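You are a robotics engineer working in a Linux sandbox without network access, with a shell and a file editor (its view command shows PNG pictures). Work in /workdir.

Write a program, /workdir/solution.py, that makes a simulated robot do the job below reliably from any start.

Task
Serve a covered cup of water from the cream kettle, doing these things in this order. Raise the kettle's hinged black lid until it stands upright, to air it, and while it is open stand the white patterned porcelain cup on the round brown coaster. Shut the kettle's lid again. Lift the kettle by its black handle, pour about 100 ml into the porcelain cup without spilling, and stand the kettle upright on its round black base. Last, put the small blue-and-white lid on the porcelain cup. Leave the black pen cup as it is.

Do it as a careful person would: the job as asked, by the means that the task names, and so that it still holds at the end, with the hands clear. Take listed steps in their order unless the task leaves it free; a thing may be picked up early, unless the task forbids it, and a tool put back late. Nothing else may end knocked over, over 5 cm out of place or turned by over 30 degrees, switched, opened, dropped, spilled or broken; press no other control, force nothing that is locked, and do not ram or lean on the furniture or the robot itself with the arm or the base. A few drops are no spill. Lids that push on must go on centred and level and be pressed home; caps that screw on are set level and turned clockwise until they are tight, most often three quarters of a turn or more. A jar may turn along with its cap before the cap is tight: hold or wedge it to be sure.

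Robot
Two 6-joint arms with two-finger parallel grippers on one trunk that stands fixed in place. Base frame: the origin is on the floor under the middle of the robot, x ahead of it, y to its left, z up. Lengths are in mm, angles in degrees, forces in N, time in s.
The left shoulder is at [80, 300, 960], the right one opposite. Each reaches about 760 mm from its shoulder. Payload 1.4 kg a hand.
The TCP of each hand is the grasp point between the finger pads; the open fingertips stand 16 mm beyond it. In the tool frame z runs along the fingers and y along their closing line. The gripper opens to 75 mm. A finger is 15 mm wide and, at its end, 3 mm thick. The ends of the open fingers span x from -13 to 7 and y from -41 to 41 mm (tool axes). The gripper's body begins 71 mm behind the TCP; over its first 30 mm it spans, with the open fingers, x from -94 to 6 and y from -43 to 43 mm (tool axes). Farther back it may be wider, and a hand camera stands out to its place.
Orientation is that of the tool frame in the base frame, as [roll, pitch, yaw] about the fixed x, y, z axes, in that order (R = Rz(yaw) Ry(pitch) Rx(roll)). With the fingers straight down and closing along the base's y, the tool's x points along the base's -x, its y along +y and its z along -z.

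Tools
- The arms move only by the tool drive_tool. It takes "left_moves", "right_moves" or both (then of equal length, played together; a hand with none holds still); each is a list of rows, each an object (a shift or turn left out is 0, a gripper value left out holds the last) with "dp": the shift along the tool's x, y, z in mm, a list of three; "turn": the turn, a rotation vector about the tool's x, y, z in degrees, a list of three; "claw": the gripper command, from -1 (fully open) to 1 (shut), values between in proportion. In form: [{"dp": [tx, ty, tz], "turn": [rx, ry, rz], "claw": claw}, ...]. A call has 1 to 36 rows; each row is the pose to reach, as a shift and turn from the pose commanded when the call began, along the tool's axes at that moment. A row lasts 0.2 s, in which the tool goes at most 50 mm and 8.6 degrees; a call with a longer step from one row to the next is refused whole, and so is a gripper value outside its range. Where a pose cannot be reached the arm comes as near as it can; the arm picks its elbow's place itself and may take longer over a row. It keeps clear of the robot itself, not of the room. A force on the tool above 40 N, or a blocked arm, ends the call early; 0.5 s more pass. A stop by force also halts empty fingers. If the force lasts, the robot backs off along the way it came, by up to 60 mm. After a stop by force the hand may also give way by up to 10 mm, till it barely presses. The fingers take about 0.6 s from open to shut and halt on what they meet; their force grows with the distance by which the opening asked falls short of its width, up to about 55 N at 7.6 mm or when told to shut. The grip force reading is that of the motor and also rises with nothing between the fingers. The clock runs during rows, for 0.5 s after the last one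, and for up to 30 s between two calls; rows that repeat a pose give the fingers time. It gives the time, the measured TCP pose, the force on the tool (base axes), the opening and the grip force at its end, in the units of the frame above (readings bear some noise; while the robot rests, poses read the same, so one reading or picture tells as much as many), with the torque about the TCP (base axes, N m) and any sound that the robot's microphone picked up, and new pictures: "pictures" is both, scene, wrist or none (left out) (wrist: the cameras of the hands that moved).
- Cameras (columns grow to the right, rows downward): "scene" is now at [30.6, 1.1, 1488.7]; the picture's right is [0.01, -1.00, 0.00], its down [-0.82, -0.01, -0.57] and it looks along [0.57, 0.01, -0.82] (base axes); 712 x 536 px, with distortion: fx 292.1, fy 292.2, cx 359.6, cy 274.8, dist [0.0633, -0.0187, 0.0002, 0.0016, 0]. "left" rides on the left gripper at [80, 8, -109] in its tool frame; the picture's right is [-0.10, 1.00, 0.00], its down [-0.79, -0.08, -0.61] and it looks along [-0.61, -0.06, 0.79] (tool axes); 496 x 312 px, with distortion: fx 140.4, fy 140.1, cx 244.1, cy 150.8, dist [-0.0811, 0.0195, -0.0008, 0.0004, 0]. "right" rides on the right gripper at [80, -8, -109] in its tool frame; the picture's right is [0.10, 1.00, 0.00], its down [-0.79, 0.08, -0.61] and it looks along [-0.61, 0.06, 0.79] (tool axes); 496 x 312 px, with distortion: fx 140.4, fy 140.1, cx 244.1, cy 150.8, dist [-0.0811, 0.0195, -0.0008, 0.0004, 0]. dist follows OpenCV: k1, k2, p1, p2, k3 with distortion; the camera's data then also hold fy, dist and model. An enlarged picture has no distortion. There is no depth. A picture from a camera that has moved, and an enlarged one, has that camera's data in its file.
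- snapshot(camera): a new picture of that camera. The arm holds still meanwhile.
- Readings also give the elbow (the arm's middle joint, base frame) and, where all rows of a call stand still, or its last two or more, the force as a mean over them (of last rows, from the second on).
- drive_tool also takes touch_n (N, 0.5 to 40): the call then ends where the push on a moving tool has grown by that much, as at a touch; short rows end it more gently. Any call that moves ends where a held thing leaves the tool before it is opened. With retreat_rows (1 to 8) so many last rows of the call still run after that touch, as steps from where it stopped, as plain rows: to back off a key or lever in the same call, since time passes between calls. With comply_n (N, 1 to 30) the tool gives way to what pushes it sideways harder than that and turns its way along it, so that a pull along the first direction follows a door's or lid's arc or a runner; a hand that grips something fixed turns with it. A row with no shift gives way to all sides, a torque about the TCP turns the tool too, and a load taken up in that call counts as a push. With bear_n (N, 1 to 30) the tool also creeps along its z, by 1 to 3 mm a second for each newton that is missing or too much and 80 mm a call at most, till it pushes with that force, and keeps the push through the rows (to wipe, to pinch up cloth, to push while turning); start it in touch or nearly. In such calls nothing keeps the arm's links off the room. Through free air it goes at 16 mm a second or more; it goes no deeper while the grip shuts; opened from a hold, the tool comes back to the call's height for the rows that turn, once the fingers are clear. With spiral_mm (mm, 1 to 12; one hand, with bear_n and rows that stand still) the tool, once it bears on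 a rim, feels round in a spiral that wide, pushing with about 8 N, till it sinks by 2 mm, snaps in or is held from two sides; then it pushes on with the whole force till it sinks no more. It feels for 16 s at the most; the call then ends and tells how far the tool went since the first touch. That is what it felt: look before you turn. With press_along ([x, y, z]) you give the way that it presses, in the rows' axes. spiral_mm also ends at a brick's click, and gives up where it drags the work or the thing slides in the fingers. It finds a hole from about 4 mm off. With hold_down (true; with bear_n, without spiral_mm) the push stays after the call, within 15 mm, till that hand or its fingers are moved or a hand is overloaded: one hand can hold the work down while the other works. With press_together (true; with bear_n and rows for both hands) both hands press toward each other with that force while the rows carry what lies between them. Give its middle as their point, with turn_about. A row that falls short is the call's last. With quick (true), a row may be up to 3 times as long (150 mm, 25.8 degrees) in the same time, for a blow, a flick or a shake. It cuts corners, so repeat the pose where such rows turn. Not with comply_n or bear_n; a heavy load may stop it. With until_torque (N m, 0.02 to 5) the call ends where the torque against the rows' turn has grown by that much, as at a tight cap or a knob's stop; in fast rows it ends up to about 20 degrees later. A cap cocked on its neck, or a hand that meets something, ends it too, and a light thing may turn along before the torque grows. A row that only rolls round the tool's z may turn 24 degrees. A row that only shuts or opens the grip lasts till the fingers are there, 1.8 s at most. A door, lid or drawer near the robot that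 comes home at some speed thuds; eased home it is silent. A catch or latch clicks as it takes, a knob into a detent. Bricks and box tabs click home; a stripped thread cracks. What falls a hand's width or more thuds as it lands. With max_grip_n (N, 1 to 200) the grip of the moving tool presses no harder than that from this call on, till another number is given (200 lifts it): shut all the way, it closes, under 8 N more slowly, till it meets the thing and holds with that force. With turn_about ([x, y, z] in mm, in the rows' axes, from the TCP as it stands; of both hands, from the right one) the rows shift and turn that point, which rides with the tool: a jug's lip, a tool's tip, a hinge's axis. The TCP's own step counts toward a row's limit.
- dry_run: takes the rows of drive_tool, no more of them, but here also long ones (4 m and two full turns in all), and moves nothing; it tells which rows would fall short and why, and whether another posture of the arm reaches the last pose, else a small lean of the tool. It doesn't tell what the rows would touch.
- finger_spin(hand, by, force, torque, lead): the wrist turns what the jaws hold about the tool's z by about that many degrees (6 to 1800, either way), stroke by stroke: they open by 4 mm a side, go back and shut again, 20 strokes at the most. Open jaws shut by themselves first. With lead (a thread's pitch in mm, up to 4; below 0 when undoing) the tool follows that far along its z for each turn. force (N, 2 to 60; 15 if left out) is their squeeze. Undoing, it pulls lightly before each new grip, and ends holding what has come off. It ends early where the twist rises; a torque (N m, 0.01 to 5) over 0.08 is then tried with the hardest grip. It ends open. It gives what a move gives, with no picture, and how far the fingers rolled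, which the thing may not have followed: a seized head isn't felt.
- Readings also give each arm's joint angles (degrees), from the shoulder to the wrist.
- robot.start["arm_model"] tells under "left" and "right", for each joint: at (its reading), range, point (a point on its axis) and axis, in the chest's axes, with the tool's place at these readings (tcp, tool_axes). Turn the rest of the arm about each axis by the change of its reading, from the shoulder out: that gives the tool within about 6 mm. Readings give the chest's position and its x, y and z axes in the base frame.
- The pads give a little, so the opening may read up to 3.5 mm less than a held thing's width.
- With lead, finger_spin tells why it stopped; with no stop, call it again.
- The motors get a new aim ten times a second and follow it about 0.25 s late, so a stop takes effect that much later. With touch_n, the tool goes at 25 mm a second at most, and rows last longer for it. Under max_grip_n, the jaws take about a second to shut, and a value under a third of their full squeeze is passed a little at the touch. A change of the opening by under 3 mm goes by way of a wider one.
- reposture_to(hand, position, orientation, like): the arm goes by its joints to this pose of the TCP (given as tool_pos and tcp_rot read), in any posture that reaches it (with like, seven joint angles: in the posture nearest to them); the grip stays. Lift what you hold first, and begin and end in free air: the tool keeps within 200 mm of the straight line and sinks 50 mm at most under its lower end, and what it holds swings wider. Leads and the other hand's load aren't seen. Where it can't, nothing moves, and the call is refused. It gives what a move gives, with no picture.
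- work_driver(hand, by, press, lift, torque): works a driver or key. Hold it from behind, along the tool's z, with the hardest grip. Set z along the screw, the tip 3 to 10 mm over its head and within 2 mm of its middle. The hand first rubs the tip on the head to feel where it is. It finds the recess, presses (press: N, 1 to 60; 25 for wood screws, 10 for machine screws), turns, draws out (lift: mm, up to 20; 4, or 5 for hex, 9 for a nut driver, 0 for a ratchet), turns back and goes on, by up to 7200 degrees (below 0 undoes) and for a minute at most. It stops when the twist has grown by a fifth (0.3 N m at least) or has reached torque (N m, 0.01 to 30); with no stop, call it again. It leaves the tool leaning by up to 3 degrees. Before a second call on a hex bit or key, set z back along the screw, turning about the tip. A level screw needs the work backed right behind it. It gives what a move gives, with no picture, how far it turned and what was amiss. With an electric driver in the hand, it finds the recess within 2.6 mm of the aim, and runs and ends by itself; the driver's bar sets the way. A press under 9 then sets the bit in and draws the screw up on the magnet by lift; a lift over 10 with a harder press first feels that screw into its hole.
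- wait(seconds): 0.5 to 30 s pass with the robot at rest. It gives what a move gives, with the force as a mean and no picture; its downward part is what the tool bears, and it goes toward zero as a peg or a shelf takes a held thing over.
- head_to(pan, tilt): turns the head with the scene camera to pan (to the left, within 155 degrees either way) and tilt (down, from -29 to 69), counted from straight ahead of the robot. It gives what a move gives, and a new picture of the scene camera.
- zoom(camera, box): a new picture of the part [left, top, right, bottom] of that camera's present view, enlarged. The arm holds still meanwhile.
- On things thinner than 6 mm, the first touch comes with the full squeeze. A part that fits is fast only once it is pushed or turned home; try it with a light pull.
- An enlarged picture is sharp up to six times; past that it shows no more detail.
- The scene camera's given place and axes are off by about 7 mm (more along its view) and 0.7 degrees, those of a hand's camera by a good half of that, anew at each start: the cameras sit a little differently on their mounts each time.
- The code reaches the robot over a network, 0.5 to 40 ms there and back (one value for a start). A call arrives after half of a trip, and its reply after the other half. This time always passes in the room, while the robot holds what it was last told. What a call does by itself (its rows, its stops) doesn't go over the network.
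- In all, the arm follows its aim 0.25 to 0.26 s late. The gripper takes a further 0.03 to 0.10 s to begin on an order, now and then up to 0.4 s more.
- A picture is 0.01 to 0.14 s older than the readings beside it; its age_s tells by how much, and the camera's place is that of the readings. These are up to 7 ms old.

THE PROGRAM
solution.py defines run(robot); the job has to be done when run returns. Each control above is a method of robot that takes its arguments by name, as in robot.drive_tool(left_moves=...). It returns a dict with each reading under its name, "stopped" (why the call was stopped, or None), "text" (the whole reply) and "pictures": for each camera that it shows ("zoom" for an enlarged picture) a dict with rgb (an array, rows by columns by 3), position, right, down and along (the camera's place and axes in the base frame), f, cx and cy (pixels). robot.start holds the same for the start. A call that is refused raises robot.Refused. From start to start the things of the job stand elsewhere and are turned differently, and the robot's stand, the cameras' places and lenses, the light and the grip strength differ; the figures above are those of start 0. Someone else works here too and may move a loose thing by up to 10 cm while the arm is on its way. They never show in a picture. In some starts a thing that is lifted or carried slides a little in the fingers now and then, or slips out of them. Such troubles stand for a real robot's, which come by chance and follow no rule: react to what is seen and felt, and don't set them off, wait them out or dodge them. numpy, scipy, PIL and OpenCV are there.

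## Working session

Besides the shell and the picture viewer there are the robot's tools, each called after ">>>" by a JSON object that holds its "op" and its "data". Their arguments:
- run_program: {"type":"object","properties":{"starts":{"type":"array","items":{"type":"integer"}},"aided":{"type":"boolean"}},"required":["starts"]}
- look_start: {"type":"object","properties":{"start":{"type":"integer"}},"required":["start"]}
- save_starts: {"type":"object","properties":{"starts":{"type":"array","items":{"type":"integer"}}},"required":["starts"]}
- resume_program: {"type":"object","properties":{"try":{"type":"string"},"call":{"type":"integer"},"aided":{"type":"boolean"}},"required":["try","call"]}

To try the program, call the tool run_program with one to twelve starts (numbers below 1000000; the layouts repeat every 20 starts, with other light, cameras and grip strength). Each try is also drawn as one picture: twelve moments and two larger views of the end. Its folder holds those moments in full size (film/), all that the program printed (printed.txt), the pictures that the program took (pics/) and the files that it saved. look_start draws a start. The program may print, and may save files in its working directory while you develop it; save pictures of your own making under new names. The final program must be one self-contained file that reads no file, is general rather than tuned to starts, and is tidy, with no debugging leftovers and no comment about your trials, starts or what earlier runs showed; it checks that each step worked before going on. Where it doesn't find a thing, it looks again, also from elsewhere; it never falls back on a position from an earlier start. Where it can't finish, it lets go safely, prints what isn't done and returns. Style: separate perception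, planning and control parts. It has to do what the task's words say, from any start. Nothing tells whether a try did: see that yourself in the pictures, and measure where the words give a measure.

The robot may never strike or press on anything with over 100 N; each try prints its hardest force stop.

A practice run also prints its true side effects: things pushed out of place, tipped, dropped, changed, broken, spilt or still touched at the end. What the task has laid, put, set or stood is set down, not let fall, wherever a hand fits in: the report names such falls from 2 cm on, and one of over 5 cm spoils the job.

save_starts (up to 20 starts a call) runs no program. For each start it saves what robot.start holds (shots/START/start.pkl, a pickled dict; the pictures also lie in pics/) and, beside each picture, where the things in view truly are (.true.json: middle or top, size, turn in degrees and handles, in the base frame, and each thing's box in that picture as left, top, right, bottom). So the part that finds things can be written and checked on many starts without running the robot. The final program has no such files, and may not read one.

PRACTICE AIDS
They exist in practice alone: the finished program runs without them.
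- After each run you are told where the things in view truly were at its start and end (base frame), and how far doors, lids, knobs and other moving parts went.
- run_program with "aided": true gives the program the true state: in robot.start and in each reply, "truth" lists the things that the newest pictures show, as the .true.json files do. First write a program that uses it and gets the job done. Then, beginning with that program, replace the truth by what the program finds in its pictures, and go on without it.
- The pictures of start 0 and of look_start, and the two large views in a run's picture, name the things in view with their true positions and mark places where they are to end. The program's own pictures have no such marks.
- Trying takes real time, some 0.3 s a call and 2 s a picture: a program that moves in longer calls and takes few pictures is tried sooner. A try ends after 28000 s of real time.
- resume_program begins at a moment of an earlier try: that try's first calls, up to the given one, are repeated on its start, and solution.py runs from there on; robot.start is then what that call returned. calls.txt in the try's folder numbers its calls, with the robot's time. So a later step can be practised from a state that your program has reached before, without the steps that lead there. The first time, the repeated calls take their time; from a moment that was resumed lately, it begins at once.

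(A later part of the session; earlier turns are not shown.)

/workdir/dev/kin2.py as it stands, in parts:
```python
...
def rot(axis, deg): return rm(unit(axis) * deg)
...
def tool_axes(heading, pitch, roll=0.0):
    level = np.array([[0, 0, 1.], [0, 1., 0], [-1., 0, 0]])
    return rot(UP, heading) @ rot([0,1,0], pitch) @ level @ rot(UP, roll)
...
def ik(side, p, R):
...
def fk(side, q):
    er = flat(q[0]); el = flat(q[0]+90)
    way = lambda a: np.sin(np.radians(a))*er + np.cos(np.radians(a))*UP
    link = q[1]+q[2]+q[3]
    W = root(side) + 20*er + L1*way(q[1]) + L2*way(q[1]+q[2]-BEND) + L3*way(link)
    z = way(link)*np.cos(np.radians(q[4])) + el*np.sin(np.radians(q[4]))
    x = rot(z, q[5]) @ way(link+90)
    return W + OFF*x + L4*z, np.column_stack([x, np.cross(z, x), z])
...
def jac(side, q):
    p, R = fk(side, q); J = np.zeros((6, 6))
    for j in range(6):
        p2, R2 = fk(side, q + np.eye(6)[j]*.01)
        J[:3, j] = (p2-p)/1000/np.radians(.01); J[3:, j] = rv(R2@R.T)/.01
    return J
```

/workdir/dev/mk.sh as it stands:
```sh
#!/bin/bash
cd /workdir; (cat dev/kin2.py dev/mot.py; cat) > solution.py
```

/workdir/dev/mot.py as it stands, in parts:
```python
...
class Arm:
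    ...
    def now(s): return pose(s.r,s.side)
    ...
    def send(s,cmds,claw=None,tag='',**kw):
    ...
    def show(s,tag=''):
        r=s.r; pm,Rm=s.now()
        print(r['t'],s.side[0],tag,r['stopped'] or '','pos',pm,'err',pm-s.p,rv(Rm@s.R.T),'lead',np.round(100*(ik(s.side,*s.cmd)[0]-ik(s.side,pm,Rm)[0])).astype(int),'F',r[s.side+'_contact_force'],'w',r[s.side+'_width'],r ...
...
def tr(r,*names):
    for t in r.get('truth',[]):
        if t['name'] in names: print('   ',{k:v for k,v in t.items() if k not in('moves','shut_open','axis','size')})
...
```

>>> {"op": "resume_program", "data": {"try": "009_start0", "call": 33, "aided": true}}

```text
start 0: the program ran to its end; ended at 59 s after 10 calls; force stops 0; side effects: kettle is still touched; picture: runs/010_start0/film.png
truly, at the start (base frame, mm): kettle lid middle [711.0, 67.0, 979.0], turned to -0.0 degrees (shut 0.0, open 82.0); porcelain cup middle [737.0, -275.0, 823.0], turned -134.0 degrees; coaster middle [529.0, -86.0, 784.0], turned 170.0 degrees; kettle middle [710.0, 39.0, 878.0], turned -90.0 degrees; kettle base top [800.0, -110.0, 797.0], turned 90.0 degrees; cup lid middle [564.0, -292.0, 796.0], turned 179.0 degrees; pen cup middle [615.0, -435.0, 836.0], turned -90.0 degrees; receipt pad middle [548.0, 513.0, 798.0], turned -98.0 degrees; envelope middle [550.0, 511.0, 794.0], turned -105.0 degrees; envelope middle [551.0, 509.0, 790.0], turned -110.0 degrees; notebook middle [615.0, -485.0, 783.0], turned -90.0 degrees; kettle switch middle [613.0, 15.0, 802.0], turned to -0.0 degrees (shut 0.0, open 14.0); paper stack middle [684.0, 515.0, 784.0], turned -93.0 degrees; tissue roll middle [705.0, 562.0, 839.0], turned -90.0 degrees; brass windmill middle [735.0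, -550.0, 921.0], turned -125.0 degrees; windmill rotor middle [722.0, -541.0, 1011.0], turned to 0.0 degrees (shut 0.0, open 360.0)
truly, at the end (base frame, mm): kettle lid middle [721.0, 67.0, 983.0], turned to -0.0 degrees (shut 0.0, open 82.0); porcelain cup middle [529.0, -84.0, 830.0], turned -107.0 degrees; coaster middle [512.0, -67.0, 784.0], turned 168.0 degrees; kettle middle [712.0, 40.0, 882.0], turned -95.0 degrees; kettle base top [800.0, -110.0, 797.0], turned 90.0 degrees; cup lid middle [564.0, -292.0, 796.0], turned 179.0 degrees; kettle switch middle [609.0, 25.0, 813.0], turned to 0.0 degrees (shut 0.0, open 14.0); kettle base middle [800.0, -110.0, 791.0], turned -90.0 degrees; receipt pad middle [548.0, 513.0, 798.0], turned -98.0 degrees; envelope middle [550.0, 511.0, 794.0], turned -105.0 degrees; envelope middle [551.0, 509.0, 790.0], turned -110.0 degrees; pen cup middle [615.0, -435.0, 836.0], turned -90.0 degrees; envelope middle [955.0, -349.0, 786.0], turned 7.0 degrees; envelope middle [957.0, -348.0, 782.0], turned 7.0 degrees; bull figurine middle [917.0, 334.0, 862.0], turned -80.0 degrees
truly, parts that move: kettle lid turns from 0 (shut) to 82 (open) degrees: -0 at the start, -0 to -0 on the way, -0 at the end; kettle switch turns from 0 (shut) to 14 (open) degrees: -0 at the start, -0 to -0 on the way, 0 at the end; windmill rotor turns from 0 (shut) to 360 (open) degrees: 0 at the start, 0 to 0 on the way, 0 at the end
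51.8 r W2  pos [712.4 -54.2 906. ] err [ -5.1  -1.9 -17. ] [-1.8  1.8  0.7] lead [  -5 -151 -187 -128   38  243] F [-3.4, -0.1, -2.8] w 23.2 54.9 
     tau [ 7.7 16.5 13.9  6.  -0.7 -4.3] K [917.5  62.6  42.6  26.7  10.4  10.1] cmd [ 8.   5.6 37.1]
    {'name': 'kettle', 'centre': [715.0, 41.0, 880.0], 'yaw': -94.0, 'tilt': 3, 'foot_top_z': [777.0, 984.0], 'handles': [[709.0, -53.0, 893.0]]}
53.4 r W4  pos [711.4 -54.7 908.6] err [ -6.1  -2.4 -14.4] [-1.9  2.4  0.6] lead [  -4 -253 -151 -361   96  342] F [10.3, 5.4, -3.7] w 23.2 55.3 
     tau [  9.6  16.6  -6.3 -12.8  -1.3  -6. ] K [1294.6   37.7  -23.8  -20.3    7.5   10. ] cmd [11.2  9.5 54.8]
    {'name': 'kettle', 'centre': [714.0, 40.0, 881.0], 'yaw': -94.0, 'tilt': 3, 'foot_top_z': [778.0, 985.0], 'handles': [[707.0, -53.0, 895.0]]}
54.9 r W6  pos [711.  -54.5 908.8] err [ -6.5  -2.2 -14.2] [-1.5  2.7  0.4] lead [  -2 -363 -186 -477  143  402] F [-1.3, -1.7, -6.7] w 23.2 54.2 
     tau [-8.1 43.6 30.2 13.  -5.8 -7.5] K [-2192.3    68.9    93.3    15.6    23.3    10.6] cmd [13.1 12.5 75.2]
    {'name': 'kettle', 'centre': [714.0, 40.0, 882.0], 'yaw': -95.0, 'tilt': 4, 'foot_top_z': [777.0, 986.0], 'handles': [[707.0, -53.0, 895.0]]}
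56.5 r W7  pos [710.3 -54.3 910.2] err [ -7.2  -2.  -12.8] [-1.5  2.9  0.4] lead [  -6 -405 -191 -569  171  453] F [14.5, 5.2, -5.4] w 23.1 55.4 
     tau [ -2.1  28.5  -3.1 -13.5  -4.7  -7.7] K [-209.    40.4   -9.5  -13.6   15.6    9.8] cmd [14.4 13.7 84.1]
    {'name': 'kettle', 'centre': [714.0, 40.0, 882.0], 'yaw': -95.0, 'tilt': 4, 'foot_top_z': [777.0, 987.0], 'handles': [[706.0, -54.0, 895.0]]}
      TEXT ['stops so far: 1', 'stopped in row 5 (right hand): the arm was blocked; the commanded pose is now the measured one']
58.5 r W8 stopped in row 5 (right hand): the arm was blocked; the commanded pose is now the measured one pos [708.7 -55.1 908.3] err [ -8.8  -2.8 -14.7] [-2.9  3.4  0.7] lead [ -19 -474 -169 -726  230  621] F [-1.8, -0.2, 0.2] w 23.1 54.9 
     tau [ 4.9 -5.3 -2.7 -2.5  1.4 -2.2] K [147.   -6.4  -9.1  -2.   -3.4   2.1] cmd [0. 0. 0.]
    {'name': 'kettle', 'centre': [712.0, 40.0, 882.0], 'yaw': -95.0, 'tilt': 4, 'foot_top_z': [779.0, 985.0], 'handles': [[705.0, -53.0, 897.0]]}
```

```bash
cd /workdir; D=$(ls -d runs/* | tail -1); head -15 $D/printed.txt | cut -c1-200
```

```text
51.8 r W2  pos [712.4 -54.2 906. ] err [ -5.1  -1.9 -17. ] [-1.8  1.8  0.7] lead [  -5 -151 -187 -128   38  243] F [-3.4, -0.1, -2.8] w 23.2 54.9 
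     tau [ 7.7 16.5 13.9  6.  -0.7 -4.3] K [917.5  62.6  42.6  26.7  10.4  10.1] cmd [ 8.   5.6 37.1]
    {'name': 'kettle', 'centre': [715.0, 41.0, 880.0], 'yaw': -94.0, 'tilt': 3, 'foot_top_z': [777.0, 984.0], 'handles': [[709.0, -53.0, 893.0]]}
53.4 r W4  pos [711.4 -54.7 908.6] err [ -6.1  -2.4 -14.4] [-1.9  2.4  0.6] lead [  -4 -253 -151 -361   96  342] F [10.3, 5.4, -3.7] w 23.2 55.3 
     tau [  9.6  16.6  -6.3 -12.8  -1.3  -6. ] K [1294.6   37.7  -23.8  -20.3    7.5   10. ] cmd [11.2  9.5 54.8]
    {'name': 'kettle', 'centre': [714.0, 40.0, 881.0], 'yaw': -94.0, 'tilt': 3, 'foot_top_z': [778.0, 985.0], 'handles': [[707.0, -53.0, 895.0]]}
54.9 r W6  pos [711.  -54.5 908.8] err [ -6.5  -2.2 -14.2] [-1.5  2.7  0.4] lead [  -2 -363 -186 -477  143  402] F [-1.3, -1.7, -6.7] w 23.2 54.2 
     tau [-8.1 43.6 30.2 13.  -5.8 -7.5] K [-2192.3    68.9    93.3    15.6    23.3    10.6] cmd [13.1 12.5 75.2]
    {'name': 'kettle', 'centre': [714.0, 40.0, 882.0], 'yaw': -95.0, 'tilt': 4, 'foot_top_z': [777.0, 986.0], 'handles': [[707.0, -53.0, 895.0]]}
56.5 r W7  pos [710.3 -54.3 910.2] err [ -7.2  -2.  -12.8] [-1.5  2.9  0.4] lead [  -6 -405 -191 -569  171  453] F [14.5, 5.2, -5.4] w 23.1 55.4 
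     tau [ -2.1  28.5  -3.1 -13.5  -4.7  -7.7] K [-209.    40.4   -9.5  -13.6   15.6    9.8] cmd [14.4 13.7 84.1]
    {'name': 'kettle', 'centre': [714.0, 40.0, 882.0], 'yaw': -95.0, 'tilt': 4, 'foot_top_z': [777.0, 987.0], 'handles': [[706.0, -54.0, 895.0]]}
      TEXT ['stops so far: 1', 'stopped in row 5 (right hand): the arm was blocked; the commanded pose is now the measured one']
58.5 r W8 stopped in row 5 (right hand): the arm was blocked; the commanded pose is now the measured one pos [708.7 -55.1 908.3] err [ -8.8  -2.8 -14.7] [-2.9  3.4  0.7] lead [ -19 -474 -169 -726  230
     tau [ 4.9 -5.3 -2.7 -2.5  1.4 -2.2] K [147.   -6.4  -9.1  -2.   -3.4   2.1] cmd [0. 0. 0.]
```

```bash
cd /workdir; dev/mk.sh <<'E'
import pickle
def run(robot):
    A=Arm(robot,'right'); log=[]
    q=ik('right',*A.now())[0]; A.cmd=fk('right',q+np.array([-13,-93,-22,-33,-2,161])/100)
    K=np.array([80,80,80,15,10,10.])
    R=tool_axes(20,25); g=np.array([717.5,-52.3,908])
    com=R.T@np.array([-8,115,-40.])
    def cmd(p,W):
        q=ik('right',p,R)[0]; F=np.array([0,0,W]); tau=jac('right',q).T@np.r_[F,np.cross(R@com/1000,F)]
        return q+np.degrees(tau/K)
    p=g+[-20,0,40]; qn=cmd(p,10); qc=ik('right',*A.cmd)[0]; A.p,A.R=p,R; print(qn-ik('right',p,R)[0], fk('right',qn)[0]-p)
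    r=A.send([fk('right',qc+(qn-qc)*f) for f in np.linspace(0,1,7)[1:]],tag='W')
    tr(robot.snapshot(camera='right'),'kettle')
    for k in range(3):
        r=A.send([A.cmd]*3,tag='hold'); tr(robot.snapshot(camera='right'),'kettle')
E
```

```text
(no output)
```

>>> {"op": "resume_program", "data": {"try": "009_start0", "call": 33, "aided": true}}

```text
start 0: the program ran to its end; ended at 56 s after 8 calls; force stops 0; side effects: kettle is still touched; picture: runs/011_start0/film.png
truly, at the start (base frame, mm): kettle lid middle [711.0, 67.0, 979.0], turned to -0.0 degrees (shut 0.0, open 82.0); porcelain cup middle [737.0, -275.0, 823.0], turned -134.0 degrees; coaster middle [529.0, -86.0, 784.0], turned 170.0 degrees; kettle middle [710.0, 39.0, 878.0], turned -90.0 degrees; kettle base top [800.0, -110.0, 797.0], turned 90.0 degrees; cup lid middle [564.0, -292.0, 796.0], turned 179.0 degrees; pen cup middle [615.0, -435.0, 836.0], turned -90.0 degrees; receipt pad middle [548.0, 513.0, 798.0], turned -98.0 degrees; envelope middle [550.0, 511.0, 794.0], turned -105.0 degrees; envelope middle [551.0, 509.0, 790.0], turned -110.0 degrees; notebook middle [615.0, -485.0, 783.0], turned -90.0 degrees; kettle switch middle [613.0, 15.0, 802.0], turned to -0.0 degrees (shut 0.0, open 14.0); paper stack middle [684.0, 515.0, 784.0], turned -93.0 degrees; tissue roll middle [705.0, 562.0, 839.0], turned -90.0 degrees; brass windmill middle [735.0, -550.0, 921.0], turned -125.0 degrees; windmill rotor middle [722.0, -541.0, 1011.0], turned to 0.0 degrees (shut 0.0, open 360.0)
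truly, at the end (base frame, mm): kettle lid middle [710.0, 62.0, 987.0], turned to -0.0 degrees (shut 0.0, open 82.0); porcelain cup middle [529.0, -85.0, 830.0], turned -110.0 degrees; coaster middle [512.0, -67.0, 784.0], turned 168.0 degrees; kettle middle [693.0, 32.0, 888.0], turned -95.0 degrees; kettle base top [800.0, -110.0, 797.0], turned 90.0 degrees; cup lid middle [564.0, -292.0, 796.0], turned 179.0 degrees; kettle switch middle [586.0, 15.0, 825.0], turned to -0.0 degrees (shut 0.0, open 14.0); kettle base middle [800.0, -110.0, 791.0], turned -90.0 degrees; wide desk drawer middle [713.0, 165.0, 667.0], slid to 0.0 (shut 0.0, open 320.0); receipt pad middle [548.0, 513.0, 798.0], turned -98.0 degrees; envelope middle [550.0, 511.0, 794.0], turned -105.0 degrees; envelope middle [551.0, 509.0, 790.0], turned -110.0 degrees; pen cup middle [615.0, -435.0, 836.0], turned -90.0 degrees; envelope middle [955.0, -349.0, 786.0], turned 7.0 degrees; envelope middle [957.0, -348.0, 782.0], turned 7.0 degrees
truly, parts that move: kettle lid turns from 0 (shut) to 82 (open) degrees: -0 at the start, -0 to -0 on the way, -0 at the end; kettle switch turns from 0 (shut) to 14 (open) degrees: -0 at the start, -0 to -0 on the way, -0 at the end; windmill rotor turns from 0 (shut) to 360 (open) degrees: 0 at the start, 0 to 0 on the way, 0 at the end; wide desk drawer slides from 0 (shut) to 320 (open) mm: 0 at the start, 0 to 0 on the way, 0 at the end
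[ 0.  -5.  -3.5 -8.9  2.6  5.8] [ 14.1  18.3 121.7]
52.0 r W  pos [694.9 -57.  926.7] err [ -2.6  -4.7 -21.3] [-0.6  3.  -0.5] lead [   34  -656  -311 -1074   249   523] F [21.1, 9.0, -10.4] w 22.9 54.9 
    {'name': 'kettle', 'centre': [696.0, 34.0, 890.0], 'yaw': -95.0, 'tilt': 9, 'foot_top_z': [776.0, 1004.0], 'handles': [[690.0, -59.0, 910.0]]}
      TEXT ['stops so far: 1', 'stopped in row 3 (right hand): the arm was blocked; the commanded pose is now the measured one']
53.6 r hold stopped in row 3 (right hand): the arm was blocked; the commanded pose is now the measured one pos [690.9 -59.7 916.7] err [ -6.6  -7.4 -31.3] [-2.5  4.3 -0.3] lead [   24  -687  -340 -1204   299   640] F [-6.6, -3.7, -3.5] w 22.6 54.9 
    {'name': 'kettle', 'centre': [694.0, 32.0, 888.0], 'yaw': -95.0, 'tilt': 8, 'foot_top_z': [777.0, 998.0], 'handles': [[687.0, -61.0, 906.0]]}
      TEXT ['stops so far: 1']
54.7 r hold  pos [690.8 -59.7 916.3] err [-0.1  0.  -0.4] [ 0.   0.1 -0. ] lead [  0  -6  10 -14  -2  -5] F [-0.9, -0.5, -2.2] w 22.8 55.0 
    {'name': 'kettle', 'centre': [694.0, 32.0, 888.0], 'yaw': -95.0, 'tilt': 7, 'foot_top_z': [777.0, 998.0], 'handles': [[687.0, -61.0, 906.0]]}
      TEXT ['stops so far: 1']
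55.9 r hold  pos [690.8 -59.7 916.2] err [-0.1  0.  -0.5] [ 0.   0.1 -0. ] lead [  0  -7   9 -12  -2  -5] F [-0.7, -0.3, -0.8] w 22.8 54.6 
    {'name': 'kettle', 'centre': [693.0, 32.0, 888.0], 'yaw': -95.0, 'tilt': 7, 'foot_top_z': [777.0, 998.0], 'handles': [[687.0, -61.0, 906.0]]}
```

```bash
cd /workdir; dev/mk.sh <<'E'
import pickle
def run(robot):
    A=Arm(robot,'right'); log=[]
    q=ik('right',*A.now())[0]; A.cmd=fk('right',q+np.array([-13,-93,-22,-33,-2,161])/100)
    K=np.array([80,80,80,12,10,10.])
    R=tool_axes(20,25); g=np.array([717.5,-52.3,908])
    com=R.T@np.array([-8,115,-40.])
    def cmd(p,W):
        q=ik('right',p,R)[0]; F=np.array([0,0,W]); tau=jac('right',q).T@np.r_[F,np.cross(R@com/1000,F)]
        return q+np.degrees(tau/K)
    R=rot([0,1,0],-5)@R
    p=g+[-20,0,50]; qn=cmd(p,13); qc=ik('right',*A.cmd)[0]; A.p,A.R=p,R; print(qn-ik('right',p,R)[0], fk('right',qn)[0]-p)
    r=A.send([fk('right',qc+(qn-qc)*f) for f in np.linspace(0,1,9)[1:]],tag='W')
    tr(robot.snapshot(camera='right'),'kettle')
    A.r=robot.wait(seconds=3); A.show('wait'); print(A.r['right_torque']); tr(robot.snapshot(camera='right'),'kettle')
    for k in (1,1,2,2,3,6):
        r=A.send([A.cmd]*k,tag='hold%d'%k)
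    tr(robot.snapshot(camera='right'),'kettle')
E
```

```text
(no output)
```

>>> {"op": "resume_program", "data": {"try": "009_start0", "call": 33, "aided": true}}

```text
start 0: the program ran to its end; ended at 62 s after 11 calls; force stops 0; side effects: kettle is still touched; picture: runs/012_start0/film.png
truly, at the start (base frame, mm): kettle lid middle [711.0, 67.0, 979.0], turned to -0.0 degrees (shut 0.0, open 82.0); porcelain cup middle [737.0, -275.0, 823.0], turned -134.0 degrees; coaster middle [529.0, -86.0, 784.0], turned 170.0 degrees; kettle middle [710.0, 39.0, 878.0], turned -90.0 degrees; kettle base top [800.0, -110.0, 797.0], turned 90.0 degrees; cup lid middle [564.0, -292.0, 796.0], turned 179.0 degrees; pen cup middle [615.0, -435.0, 836.0], turned -90.0 degrees; receipt pad middle [548.0, 513.0, 798.0], turned -98.0 degrees; envelope middle [550.0, 511.0, 794.0], turned -105.0 degrees; envelope middle [551.0, 509.0, 790.0], turned -110.0 degrees; notebook middle [615.0, -485.0, 783.0], turned -90.0 degrees; kettle switch middle [613.0, 15.0, 802.0], turned to -0.0 degrees (shut 0.0, open 14.0); paper stack middle [684.0, 515.0, 784.0], turned -93.0 degrees; tissue roll middle [705.0, 562.0, 839.0], turned -90.0 degrees; brass windmill middle [735.0, -550.0, 921.0], turned -125.0 degrees; windmill rotor middle [722.0, -541.0, 1011.0], turned to 0.0 degrees (shut 0.0, open 360.0)
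truly, at the end (base frame, mm): kettle lid middle [693.0, 60.0, 987.0], turned to -0.0 degrees (shut 0.0, open 82.0); porcelain cup middle [528.0, -87.0, 830.0], turned -113.0 degrees; coaster middle [512.0, -67.0, 784.0], turned 168.0 degrees; kettle middle [680.0, 28.0, 888.0], turned -89.0 degrees; kettle base top [800.0, -110.0, 797.0], turned 90.0 degrees; cup lid middle [564.0, -292.0, 796.0], turned 179.0 degrees; kettle switch middle [575.0, 0.0, 825.0], turned to 0.0 degrees (shut 0.0, open 14.0); kettle base middle [800.0, -110.0, 791.0], turned -90.0 degrees; wide desk drawer middle [713.0, 165.0, 667.0], slid to 0.0 (shut 0.0, open 320.0); receipt pad middle [548.0, 513.0, 798.0], turned -98.0 degrees; envelope middle [550.0, 511.0, 794.0], turned -105.0 degrees; envelope middle [551.0, 509.0, 790.0], turned -110.0 degrees; pen cup middle [615.0, -435.0, 836.0], turned -90.0 degrees; envelope middle [955.0, -349.0, 786.0], turned 7.0 degrees; envelope middle [957.0, -348.0, 782.0], turned 7.0 degrees; notebook middle [615.0, -485.0, 783.0], turned -90.0 degrees
truly, parts that move: kettle lid turns from 0 (shut) to 82 (open) degrees: -0 at the start, -0 to -0 on the way, -0 at the end; kettle switch turns from 0 (shut) to 14 (open) degrees: -0 at the start, -0 to -0 on the way, 0 at the end; windmill rotor turns from 0 (shut) to 360 (open) degrees: 0 at the start, 0 to 0 on the way, 0 at the end; wide desk drawer slides from 0 (shut) to 320 (open) mm: 0 at the start, 0 to 0 on the way, 0 at the end
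[  0.   -6.5  -4.6 -15.4   2.6   7.6] [ 10.9  18.8 178.8]
      TEXT ['stops so far: 1', 'stopped in row 8 (right hand): the arm was blocked; the commanded pose is now the measured one']
52.9 r W stopped in row 8 (right hand): the arm was blocked; the commanded pose is now the measured one pos [687.6 -62.3 918.3] err [ -9.9 -10.  -39.7] [-3.3  6.3 -0.5] lead [   31  -853  -441 -2074   313   820] F [-11.1, -4.0, -3.8] w 22.8 54.9 
    {'name': 'kettle', 'centre': [680.0, 27.0, 888.0], 'yaw': -89.0, 'tilt': 7, 'foot_top_z': [777.0, 999.0], 'handles': [[683.0, -65.0, 907.0]]}
56.4 r wait  pos [687.7 -62.3 917.8] err [ 0.1  0.  -0.5] [-0.   0.1 -0. ] lead [  1 -11  17 -17  -2  -4] F [-2.2, -0.2, -1.3] w 22.8 55.1 
[-0.17, -0.18, 0.13]
    {'name': 'kettle', 'centre': [680.0, 27.0, 888.0], 'yaw': -89.0, 'tilt': 7, 'foot_top_z': [777.0, 999.0], 'handles': [[683.0, -65.0, 907.0]]}
      TEXT ['stops so far: 1']
57.1 r hold1  pos [687.7 -62.3 917.8] err [ 0.1  0.  -0.5] [ 0.   0.  -0.1] lead [ -1  -6   1   5   9 -10] F [-0.8, -2.3, -1.4] w 22.8 55.0 
      TEXT ['stops so far: 1']
57.8 r hold1  pos [687.7 -62.3 917.8] err [ 0.1  0.  -0.5] [ 0.   0.  -0.1] lead [ -1  -6   1   5   9 -10] F [-1.4, -1.0, -2.2] w 22.8 54.7 
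      TEXT ['stops so far: 1']
58.7 r hold2  pos [687.7 -62.3 917.8] err [ 0.1  0.  -0.5] [ 0.1  0.  -0. ] lead [ 2 -6  0  5 -4 -8] F [-1.3, -1.7, -1.1] w 22.8 55.8 
      TEXT ['stops so far: 1']
59.6 r hold2  pos [687.7 -62.3 917.8] err [ 0.1  0.  -0.5] [ 0.1  0.  -0. ] lead [ 2 -6  0  5 -4 -8] F [-0.8, -0.6, -1.3] w 22.8 55.4 
      TEXT ['stops so far: 1']
60.8 r hold3  pos [687.7 -62.3 917.8] err [ 0.1  0.  -0.5] [ 0.1  0.  -0. ] lead [ 2 -6  0  5 -4 -8] F [-2.0, -1.8, -1.1] w 22.8 54.7 
      TEXT ['stops so far: 1']
62.5 r hold6  pos [688.1 -62.3 917.7] err [ 0.5  0.  -0.6] [ 0.1  0.  -0. ] lead [  3 -17  19  -2  -5  -8] F [-1.7, -1.4, -1.1] w 22.8 55.3 
    {'name': 'kettle', 'centre': [680.0, 28.0, 888.0], 'yaw': -89.0, 'tilt': 7, 'foot_top_z': [777.0, 999.0], 'handles': [[683.0, -65.0, 907.0]]}
```

```bash
cd /workdir; dev/mk.sh <<'E'
import pickle
def run(robot):
    A=Arm(robot,'right'); log=[]
    q=ik('right',*A.now())[0]; A.cmd=fk('right',q+np.array([-13,-93,-22,-33,-2,161])/100)
    K=np.array([80,80,80,12,10,10.])
    R=tool_axes(20,25); g=np.array([717.5,-52.3,908])
    com=R.T@np.array([-8,115,-40.])
    def cmd(p,W):
        q=ik('right',p,R)[0]; F=np.array([0,0,W]); tau=jac('right',q).T@np.r_[F,np.cross(R@com/1000,F)]
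        return q+np.degrees(tau/K)
    R=rot([0,1,0],-5)@R
    p=g+[-50,0,120]; qn=cmd(p,13); qc=ik('right',*A.cmd)[0]; A.p,A.R=p,R; print(qn-ik('right',p,R)[0], fk('right',qn)[0]-p)
    r=A.send([fk('right',qc+(qn-qc)*f) for f in np.linspace(0,1,16)[1:]],tag='W')
    tr(robot.snapshot(camera='right'),'kettle')
    A.r=robot.wait(seconds=3); A.show('wait'); print(A.r['right_torque']); tr(robot.snapshot(camera='right'),'kettle')
    for k in (1,3,12):
        if r['stopped']: break
        r=A.send([A.cmd]*k,tag='hold%d'%k)
    tr(robot.snapshot(camera='right'),'kettle')
E
```

```text
(no output)
```

>>> {"op": "resume_program", "data": {"try": "009_start0", "call": 33, "aided": true}}

```text
start 0: the program ran to its end; ended at 58 s after 5 calls; force stops 0; side effects: kettle is still touched; picture: runs/013_start0/film.png
truly, at the start (base frame, mm): kettle lid middle [711.0, 67.0, 979.0], turned to -0.0 degrees (shut 0.0, open 82.0); porcelain cup middle [737.0, -275.0, 823.0], turned -134.0 degrees; coaster middle [529.0, -86.0, 784.0], turned 170.0 degrees; kettle middle [710.0, 39.0, 878.0], turned -90.0 degrees; kettle base top [800.0, -110.0, 797.0], turned 90.0 degrees; cup lid middle [564.0, -292.0, 796.0], turned 179.0 degrees; pen cup middle [615.0, -435.0, 836.0], turned -90.0 degrees; receipt pad middle [548.0, 513.0, 798.0], turned -98.0 degrees; envelope middle [550.0, 511.0, 794.0], turned -105.0 degrees; envelope middle [551.0, 509.0, 790.0], turned -110.0 degrees; notebook middle [615.0, -485.0, 783.0], turned -90.0 degrees; kettle switch middle [613.0, 15.0, 802.0], turned to -0.0 degrees (shut 0.0, open 14.0); paper stack middle [684.0, 515.0, 784.0], turned -93.0 degrees; tissue roll middle [705.0, 562.0, 839.0], turned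 -90.0 degrees; brass windmill middle [735.0, -550.0, 921.0], turned -125.0 degrees; windmill rotor middle [722.0, -541.0, 1011.0], turned to 0.0 degrees (shut 0.0, open 360.0)
truly, at the end (base frame, mm): kettle lid middle [661.0, 54.0, 992.0], turned to -0.0 degrees (shut 0.0, open 82.0); porcelain cup middle [527.0, -86.0, 830.0], turned -114.0 degrees; coaster middle [512.0, -67.0, 784.0], turned 168.0 degrees; kettle middle [632.0, 9.0, 902.0], turned -92.0 degrees; kettle base top [800.0, -110.0, 797.0], turned 90.0 degrees; cup lid middle [564.0, -292.0, 796.0], turned 179.0 degrees; kettle switch middle [518.0, -20.0, 860.0], turned to -0.0 degrees (shut 0.0, open 14.0); kettle base middle [800.0, -110.0, 791.0], turned -90.0 degrees; wide desk drawer middle [713.0, 165.0, 667.0], slid to 0.0 (shut 0.0, open 320.0); pen cup middle [615.0, -435.0, 836.0], turned -90.0 degrees; receipt pad middle [548.0, 513.0, 798.0], turned -98.0 degrees; envelope middle [550.0, 511.0, 794.0], turned -105.0 degrees; envelope middle [551.0, 509.0, 790.0], turned -110.0 degrees; notebook middle [615.0, -485.0, 783.0], turned -90.0 degrees; envelope middle [955.0, -349.0, 786.0], turned 7.0 degrees
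truly, parts that move: kettle lid turns from 0 (shut) to 82 (open) degrees: -0 at the start, -0 to -0 on the way, -0 at the end; kettle switch turns from 0 (shut) to 14 (open) degrees: -0 at the start, -0 to -0 on the way, -0 at the end; windmill rotor turns from 0 (shut) to 360 (open) degrees: 0 at the start, 0 to 0 on the way, 0 at the end; wide desk drawer slides from 0 (shut) to 320 (open) mm: 0 at the start, 0 to 0 on the way, 0 at the end
[  0.   -6.3  -4.7 -15.6   2.5   7.6] [  1.9  15.  173.3]
      TEXT ['stops so far: 1', 'stopped in row 15 (right hand): the arm was blocked; the commanded pose is now the measured one']
54.3 r W stopped in row 15 (right hand): the arm was blocked; the commanded pose is now the measured one pos [639.8 -75.8 944.8] err [-27.7 -23.5 -83.2] [-9.1 14.3 -0.7] lead [   40  -958  -569 -2780   408   994] F [-8.3, -4.0, -8.5] w 22.6 55.1 
    {'name': 'kettle', 'centre': [632.0, 9.0, 901.0], 'yaw': -92.0, 'tilt': 19, 'foot_top_z': [769.0, 1034.0], 'handles': [[633.0, -81.0, 932.0]]}
57.8 r wait  pos [640.7 -75.  945.5] err [0.9 0.8 0.7] [ 0.3 -0.3  0.1] lead [  1   1 -11  48 -15  -8] F [-0.1, -2.1, -6.2] w 22.8 54.9 
[-0.68, 0.09, 0.17]
    {'name': 'kettle', 'centre': [632.0, 9.0, 902.0], 'yaw': -92.0, 'tilt': 19, 'foot_top_z': [768.0, 1035.0], 'handles': [[634.0, -80.0, 933.0]]}
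    {'name': 'kettle', 'centre': [632.0, 9.0, 902.0], 'yaw': -92.0, 'tilt': 19, 'foot_top_z': [768.0, 1035.0], 'handles': [[634.0, -80.0, 933.0]]}
```

```bash
cd /workdir && ls . dev runs && cat dev/kin2.py && cat dev/mot.py && cat dev/mk.sh
```

```text
.:
dev
pics
runs
shots
solution.py
start0
truth.py

dev:
cam.py
kin.py
kin2.py
mk.sh
mont.py
mot.py

runs:
002_start0
003_start0
004_start0
005_start0
005_start2
006_start0
007_start0
008_start0
009_start0
010_start0
011_start0
012_start0
013_start0
import numpy as np
from scipy.spatial.transform import Rotation as Rot
UP = np.array([0., 0., 1.])
def unit(v): return np.asarray(v, float) / np.linalg.norm(v)
def rm(v): return Rot.from_rotvec(v, degrees=True).as_matrix()
def rv(R): return Rot.from_matrix(R).as_rotvec(degrees=True)
def rot(axis, deg): return rm(unit(axis) * deg)
def flat(az): return np.array([np.cos(np.radians(az)), np.sin(np.radians(az)), 0.])
def azim(v): return np.degrees(np.arctan2(v[1], v[0]))
def tool_axes(heading, pitch, roll=0.0):
    level = np.array([[0, 0, 1.], [0, 1., 0], [-1., 0, 0]])
    return rot(UP, heading) @ rot([0,1,0], pitch) @ level @ rot(UP, roll)
L1, L2, L3, L4, OFF, BEND = 264., 252.2, 74., 166.3, 44., 13.8
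LO = np.array([-148, -88, 2, -88, -88, -118.]); HI = np.array([148, 118, 175, 88, 88, 118.])
def root(side): return np.array([60., 300. if side == 'left' else -300., 960.])
def ik(side, p, R):
    d = p - OFF*R[:,0] - L4*R[:,2] - root(side)
    az = azim(d); er = flat(az); el = flat(az+90); z = R[:,2]
    link = np.arctan2(z@er, z[2]) % (2*np.pi)
    a, b = d@er - 20 - L3*np.sin(link), d[2] - L3*np.cos(link)
    D = np.hypot(a, b)
    e = np.arccos(np.clip((D*D - L1*L1 - L2*L2)/(2*L1*L2), -1, 1))
    q2 = np.degrees(np.arctan2(a, b) - np.arctan2(L2*np.sin(e), L1+L2*np.cos(e)))
    q4 = np.degrees(e) + BEND
    x0 = np.cos(link)*er - np.sin(link)*UP
    q7 = np.degrees(np.arctan2(R[:,0]@np.cross(z,x0), R[:,0]@x0))
    return np.array([az, q2, q4, np.degrees(link)-q2-q4, np.degrees(np.arcsin(z@el)), q7]), L1+L2-D
def fk(side, q):
    er = flat(q[0]); el = flat(q[0]+90)
    way = lambda a: np.sin(np.radians(a))*er + np.cos(np.radians(a))*UP
    link = q[1]+q[2]+q[3]
    W = root(side) + 20*er + L1*way(q[1]) + L2*way(q[1]+q[2]-BEND) + L3*way(link)
    z = way(link)*np.cos(np.radians(q[4])) + el*np.sin(np.radians(q[4]))
    x = rot(z, q[5]) @ way(link+90)
    return W + OFF*x + L4*z, np.column_stack([x, np.cross(z, x), z])
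def margin(side, p, R):
    q, m = ik(side, p, R)
    return min(m, (q-LO).min()*2, (HI-q).min()*2)
def jac(side, q):
    p, R = fk(side, q); J = np.zeros((6, 6))
    for j in range(6):
        p2, R2 = fk(side, q + np.eye(6)[j]*.01)
        J[:3, j] = (p2-p)/1000/np.radians(.01); J[3:, j] = rv(R2@R.T)/.01
    return J
VERB=True
np.set_printoptions(precision=1,suppress=True,linewidth=200)
FRICTION=np.array([.25,.75,.7,.6,.3,.35])
def pose(r,s): return np.array(r[s+'_tool_pos']), Rot.from_euler('xyz',r[s+'_tcp_rot'],degrees=True).as_matrix()
class Arm:
    def __init__(s,robot,side):
        s.robot=robot; s.side=side; s.r=robot.start; s.p,s.R=pose(s.r,side); s.cmd=(s.p,s.R); s.lead=np.zeros(6); s.bias=np.zeros(6); s.loaded=False
    def now(s): return pose(s.r,s.side)
    def repost(s,p,R):
        s.r=s.robot.reposture_to(hand=s.side,position=list(map(float,p)),orientation=list(Rot.from_matrix(R).as_euler('xyz',degrees=True)))
        s.p,s.R=np.array(p,float),R; s.cmd=(s.p,s.R); s.lead=np.zeros(6)
    def send(s,cmds,claw=None,tag='',**kw):
        while cmds:
            part,cmds=cmds[:36],cmds[36:]; p0,R0=s.cmd
            rows=[{'dp':list(R0.T@(p-p0)),'turn':list(rv(R0.T@R))} for p,R in part]
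            if claw is not None:
                for w in rows: w['claw']=claw
            s.r=r=s.robot.drive_tool(**{s.side+'_moves':rows},**kw); s.cmd=part[-1]
            pm,Rm=s.now()
            ex=[l for l in r['text'].split('\n') if not l.startswith(('t:','left_','right_','chest','head','left joints','right joints')) and l.strip()]
            if ex: print('      TEXT',ex)
            if r['stopped'] or (VERB and not cmds and tag!='q'): s.show(tag)
            if r['stopped']:
                s.cmd=(pm,Rm); s.p,s.R=pm,Rm; s.lead[:]=0; break
        return r
    def show(s,tag=''):
        r=s.r; pm,Rm=s.now()
        print(r['t'],s.side[0],tag,r['stopped'] or '','pos',pm,'err',pm-s.p,rv(Rm@s.R.T),'lead',np.round(100*(ik(s.side,*s.cmd)[0]-ik(s.side,pm,Rm)[0])).astype(int),'F',r[s.side+'_contact_force'],'w',r[s.side+'_width'],r[s.side+'_finger_force'],r.get('sound',''))
    def path(s,poses,step=25,turn=5,ease=True,**kw):
        pts=[]; p0,R0=s.p,s.R
        for p,R in poses:
            p=np.array(p,float); w=rv(R@R0.T); n=int(np.ceil(max(np.linalg.norm(p-p0)/step,np.linalg.norm(w)/turn,1e-3)))
            pts+=[(p0+(p-p0)*i/n,rm(w*i/n)@R0) for i in range(1,n+1)]; p0,R0=p,R
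        if ease:
            a=pts[-2] if len(pts)>1 else (s.p,s.R); b=pts.pop(); w=rv(b[1]@a[1].T)
            pts+=[(a[0]+(b[0]-a[0])*f,rm(w*f)@a[1]) for f in (.55,.85,1)]
        q0=ik(s.side,*s.now())[0]; cmds=[]
        for p,R in pts:
            q,m=ik(s.side,p,R)[0],margin(s.side,p,R)
            if m<0: print('UNREACHABLE',p,m)
            s.lead=np.clip(s.lead+(q-q0)*4,-FRICTION,FRICTION); q0=q
            cmds.append(fk(s.side,q+s.lead+s.bias))
        s.p,s.R=pts[-1]
        return s.send(cmds,**kw)
    def go(s,p,R=None,**kw): return s.path([(p,s.R if R is None else R)],**kw)
    def grip(s,w,n=1,**kw): return s.send([s.cmd]*n,claw=1-2*w/75,tag='grip',**kw)
    def settle(s,tol=1.5,n=6):
        q=ik(s.side,s.p,s.R)[0]; k=0; last=None
        for k in range(n):
            pm,Rm=s.now()
            if np.linalg.norm(pm-s.p)<tol and np.linalg.norm(rv(Rm@s.R.T))<.6: break
            qm=ik(s.side,pm,Rm)[0]; qc=ik(s.side,*s.cmd)[0]; e=q-qm; sg=np.sign(e)*(abs(e)>.06)
            stuck=0 if last is None else (abs(qm-last)<.03)
            want=np.where(sg!=0,sg*FRICTION,s.lead)
            qn=qc+abs(sg)*e+.7*(want-s.lead)+stuck*sg*.4*FRICTION; s.lead=want; last=qm
            s.send([fk(s.side,(qc+qn)/2),fk(s.side,qn),fk(s.side,qn)],tag='q')
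        s.bias=ik(s.side,*s.cmd)[0]-ik(s.side,*s.now())[0]-s.lead if s.loaded else np.zeros(6)
        if VERB: s.show('settled%d'%k)
    def to(s,p,R=None,**kw):
        s.go(p,R,**kw); s.settle()
def proj(p,X):
    d=np.array(X,float)-p['position']
    x,y,z=d@p['right'],d@p['down'],d@p['along']
    x/=z;y/=z
    k=p.get('dist',np.zeros(5)); r=x*x+y*y; g=1+k[0]*r+k[1]*r*r
    return p['cx']+p['f']*x*g,p['cy']+p['f']*y*g
def zoom(robot,cam,pic,X,h):
    u,v=proj(pic,X)
    return robot.zoom(camera=cam,box=[int(u-h*1.33),int(v-h),int(u+h*1.33),int(v+h)])
def tr(r,*names):
    for t in r.get('truth',[]):
        if t['name'] in names: print('   ',{k:v for k,v in t.items() if k not in('moves','shut_open','axis','size')})
def truth(r): return {t['name']:t for t in r['truth']}
#!/bin/bash
cd /workdir; (cat dev/kin2.py dev/mot.py; cat) > solution.py
```

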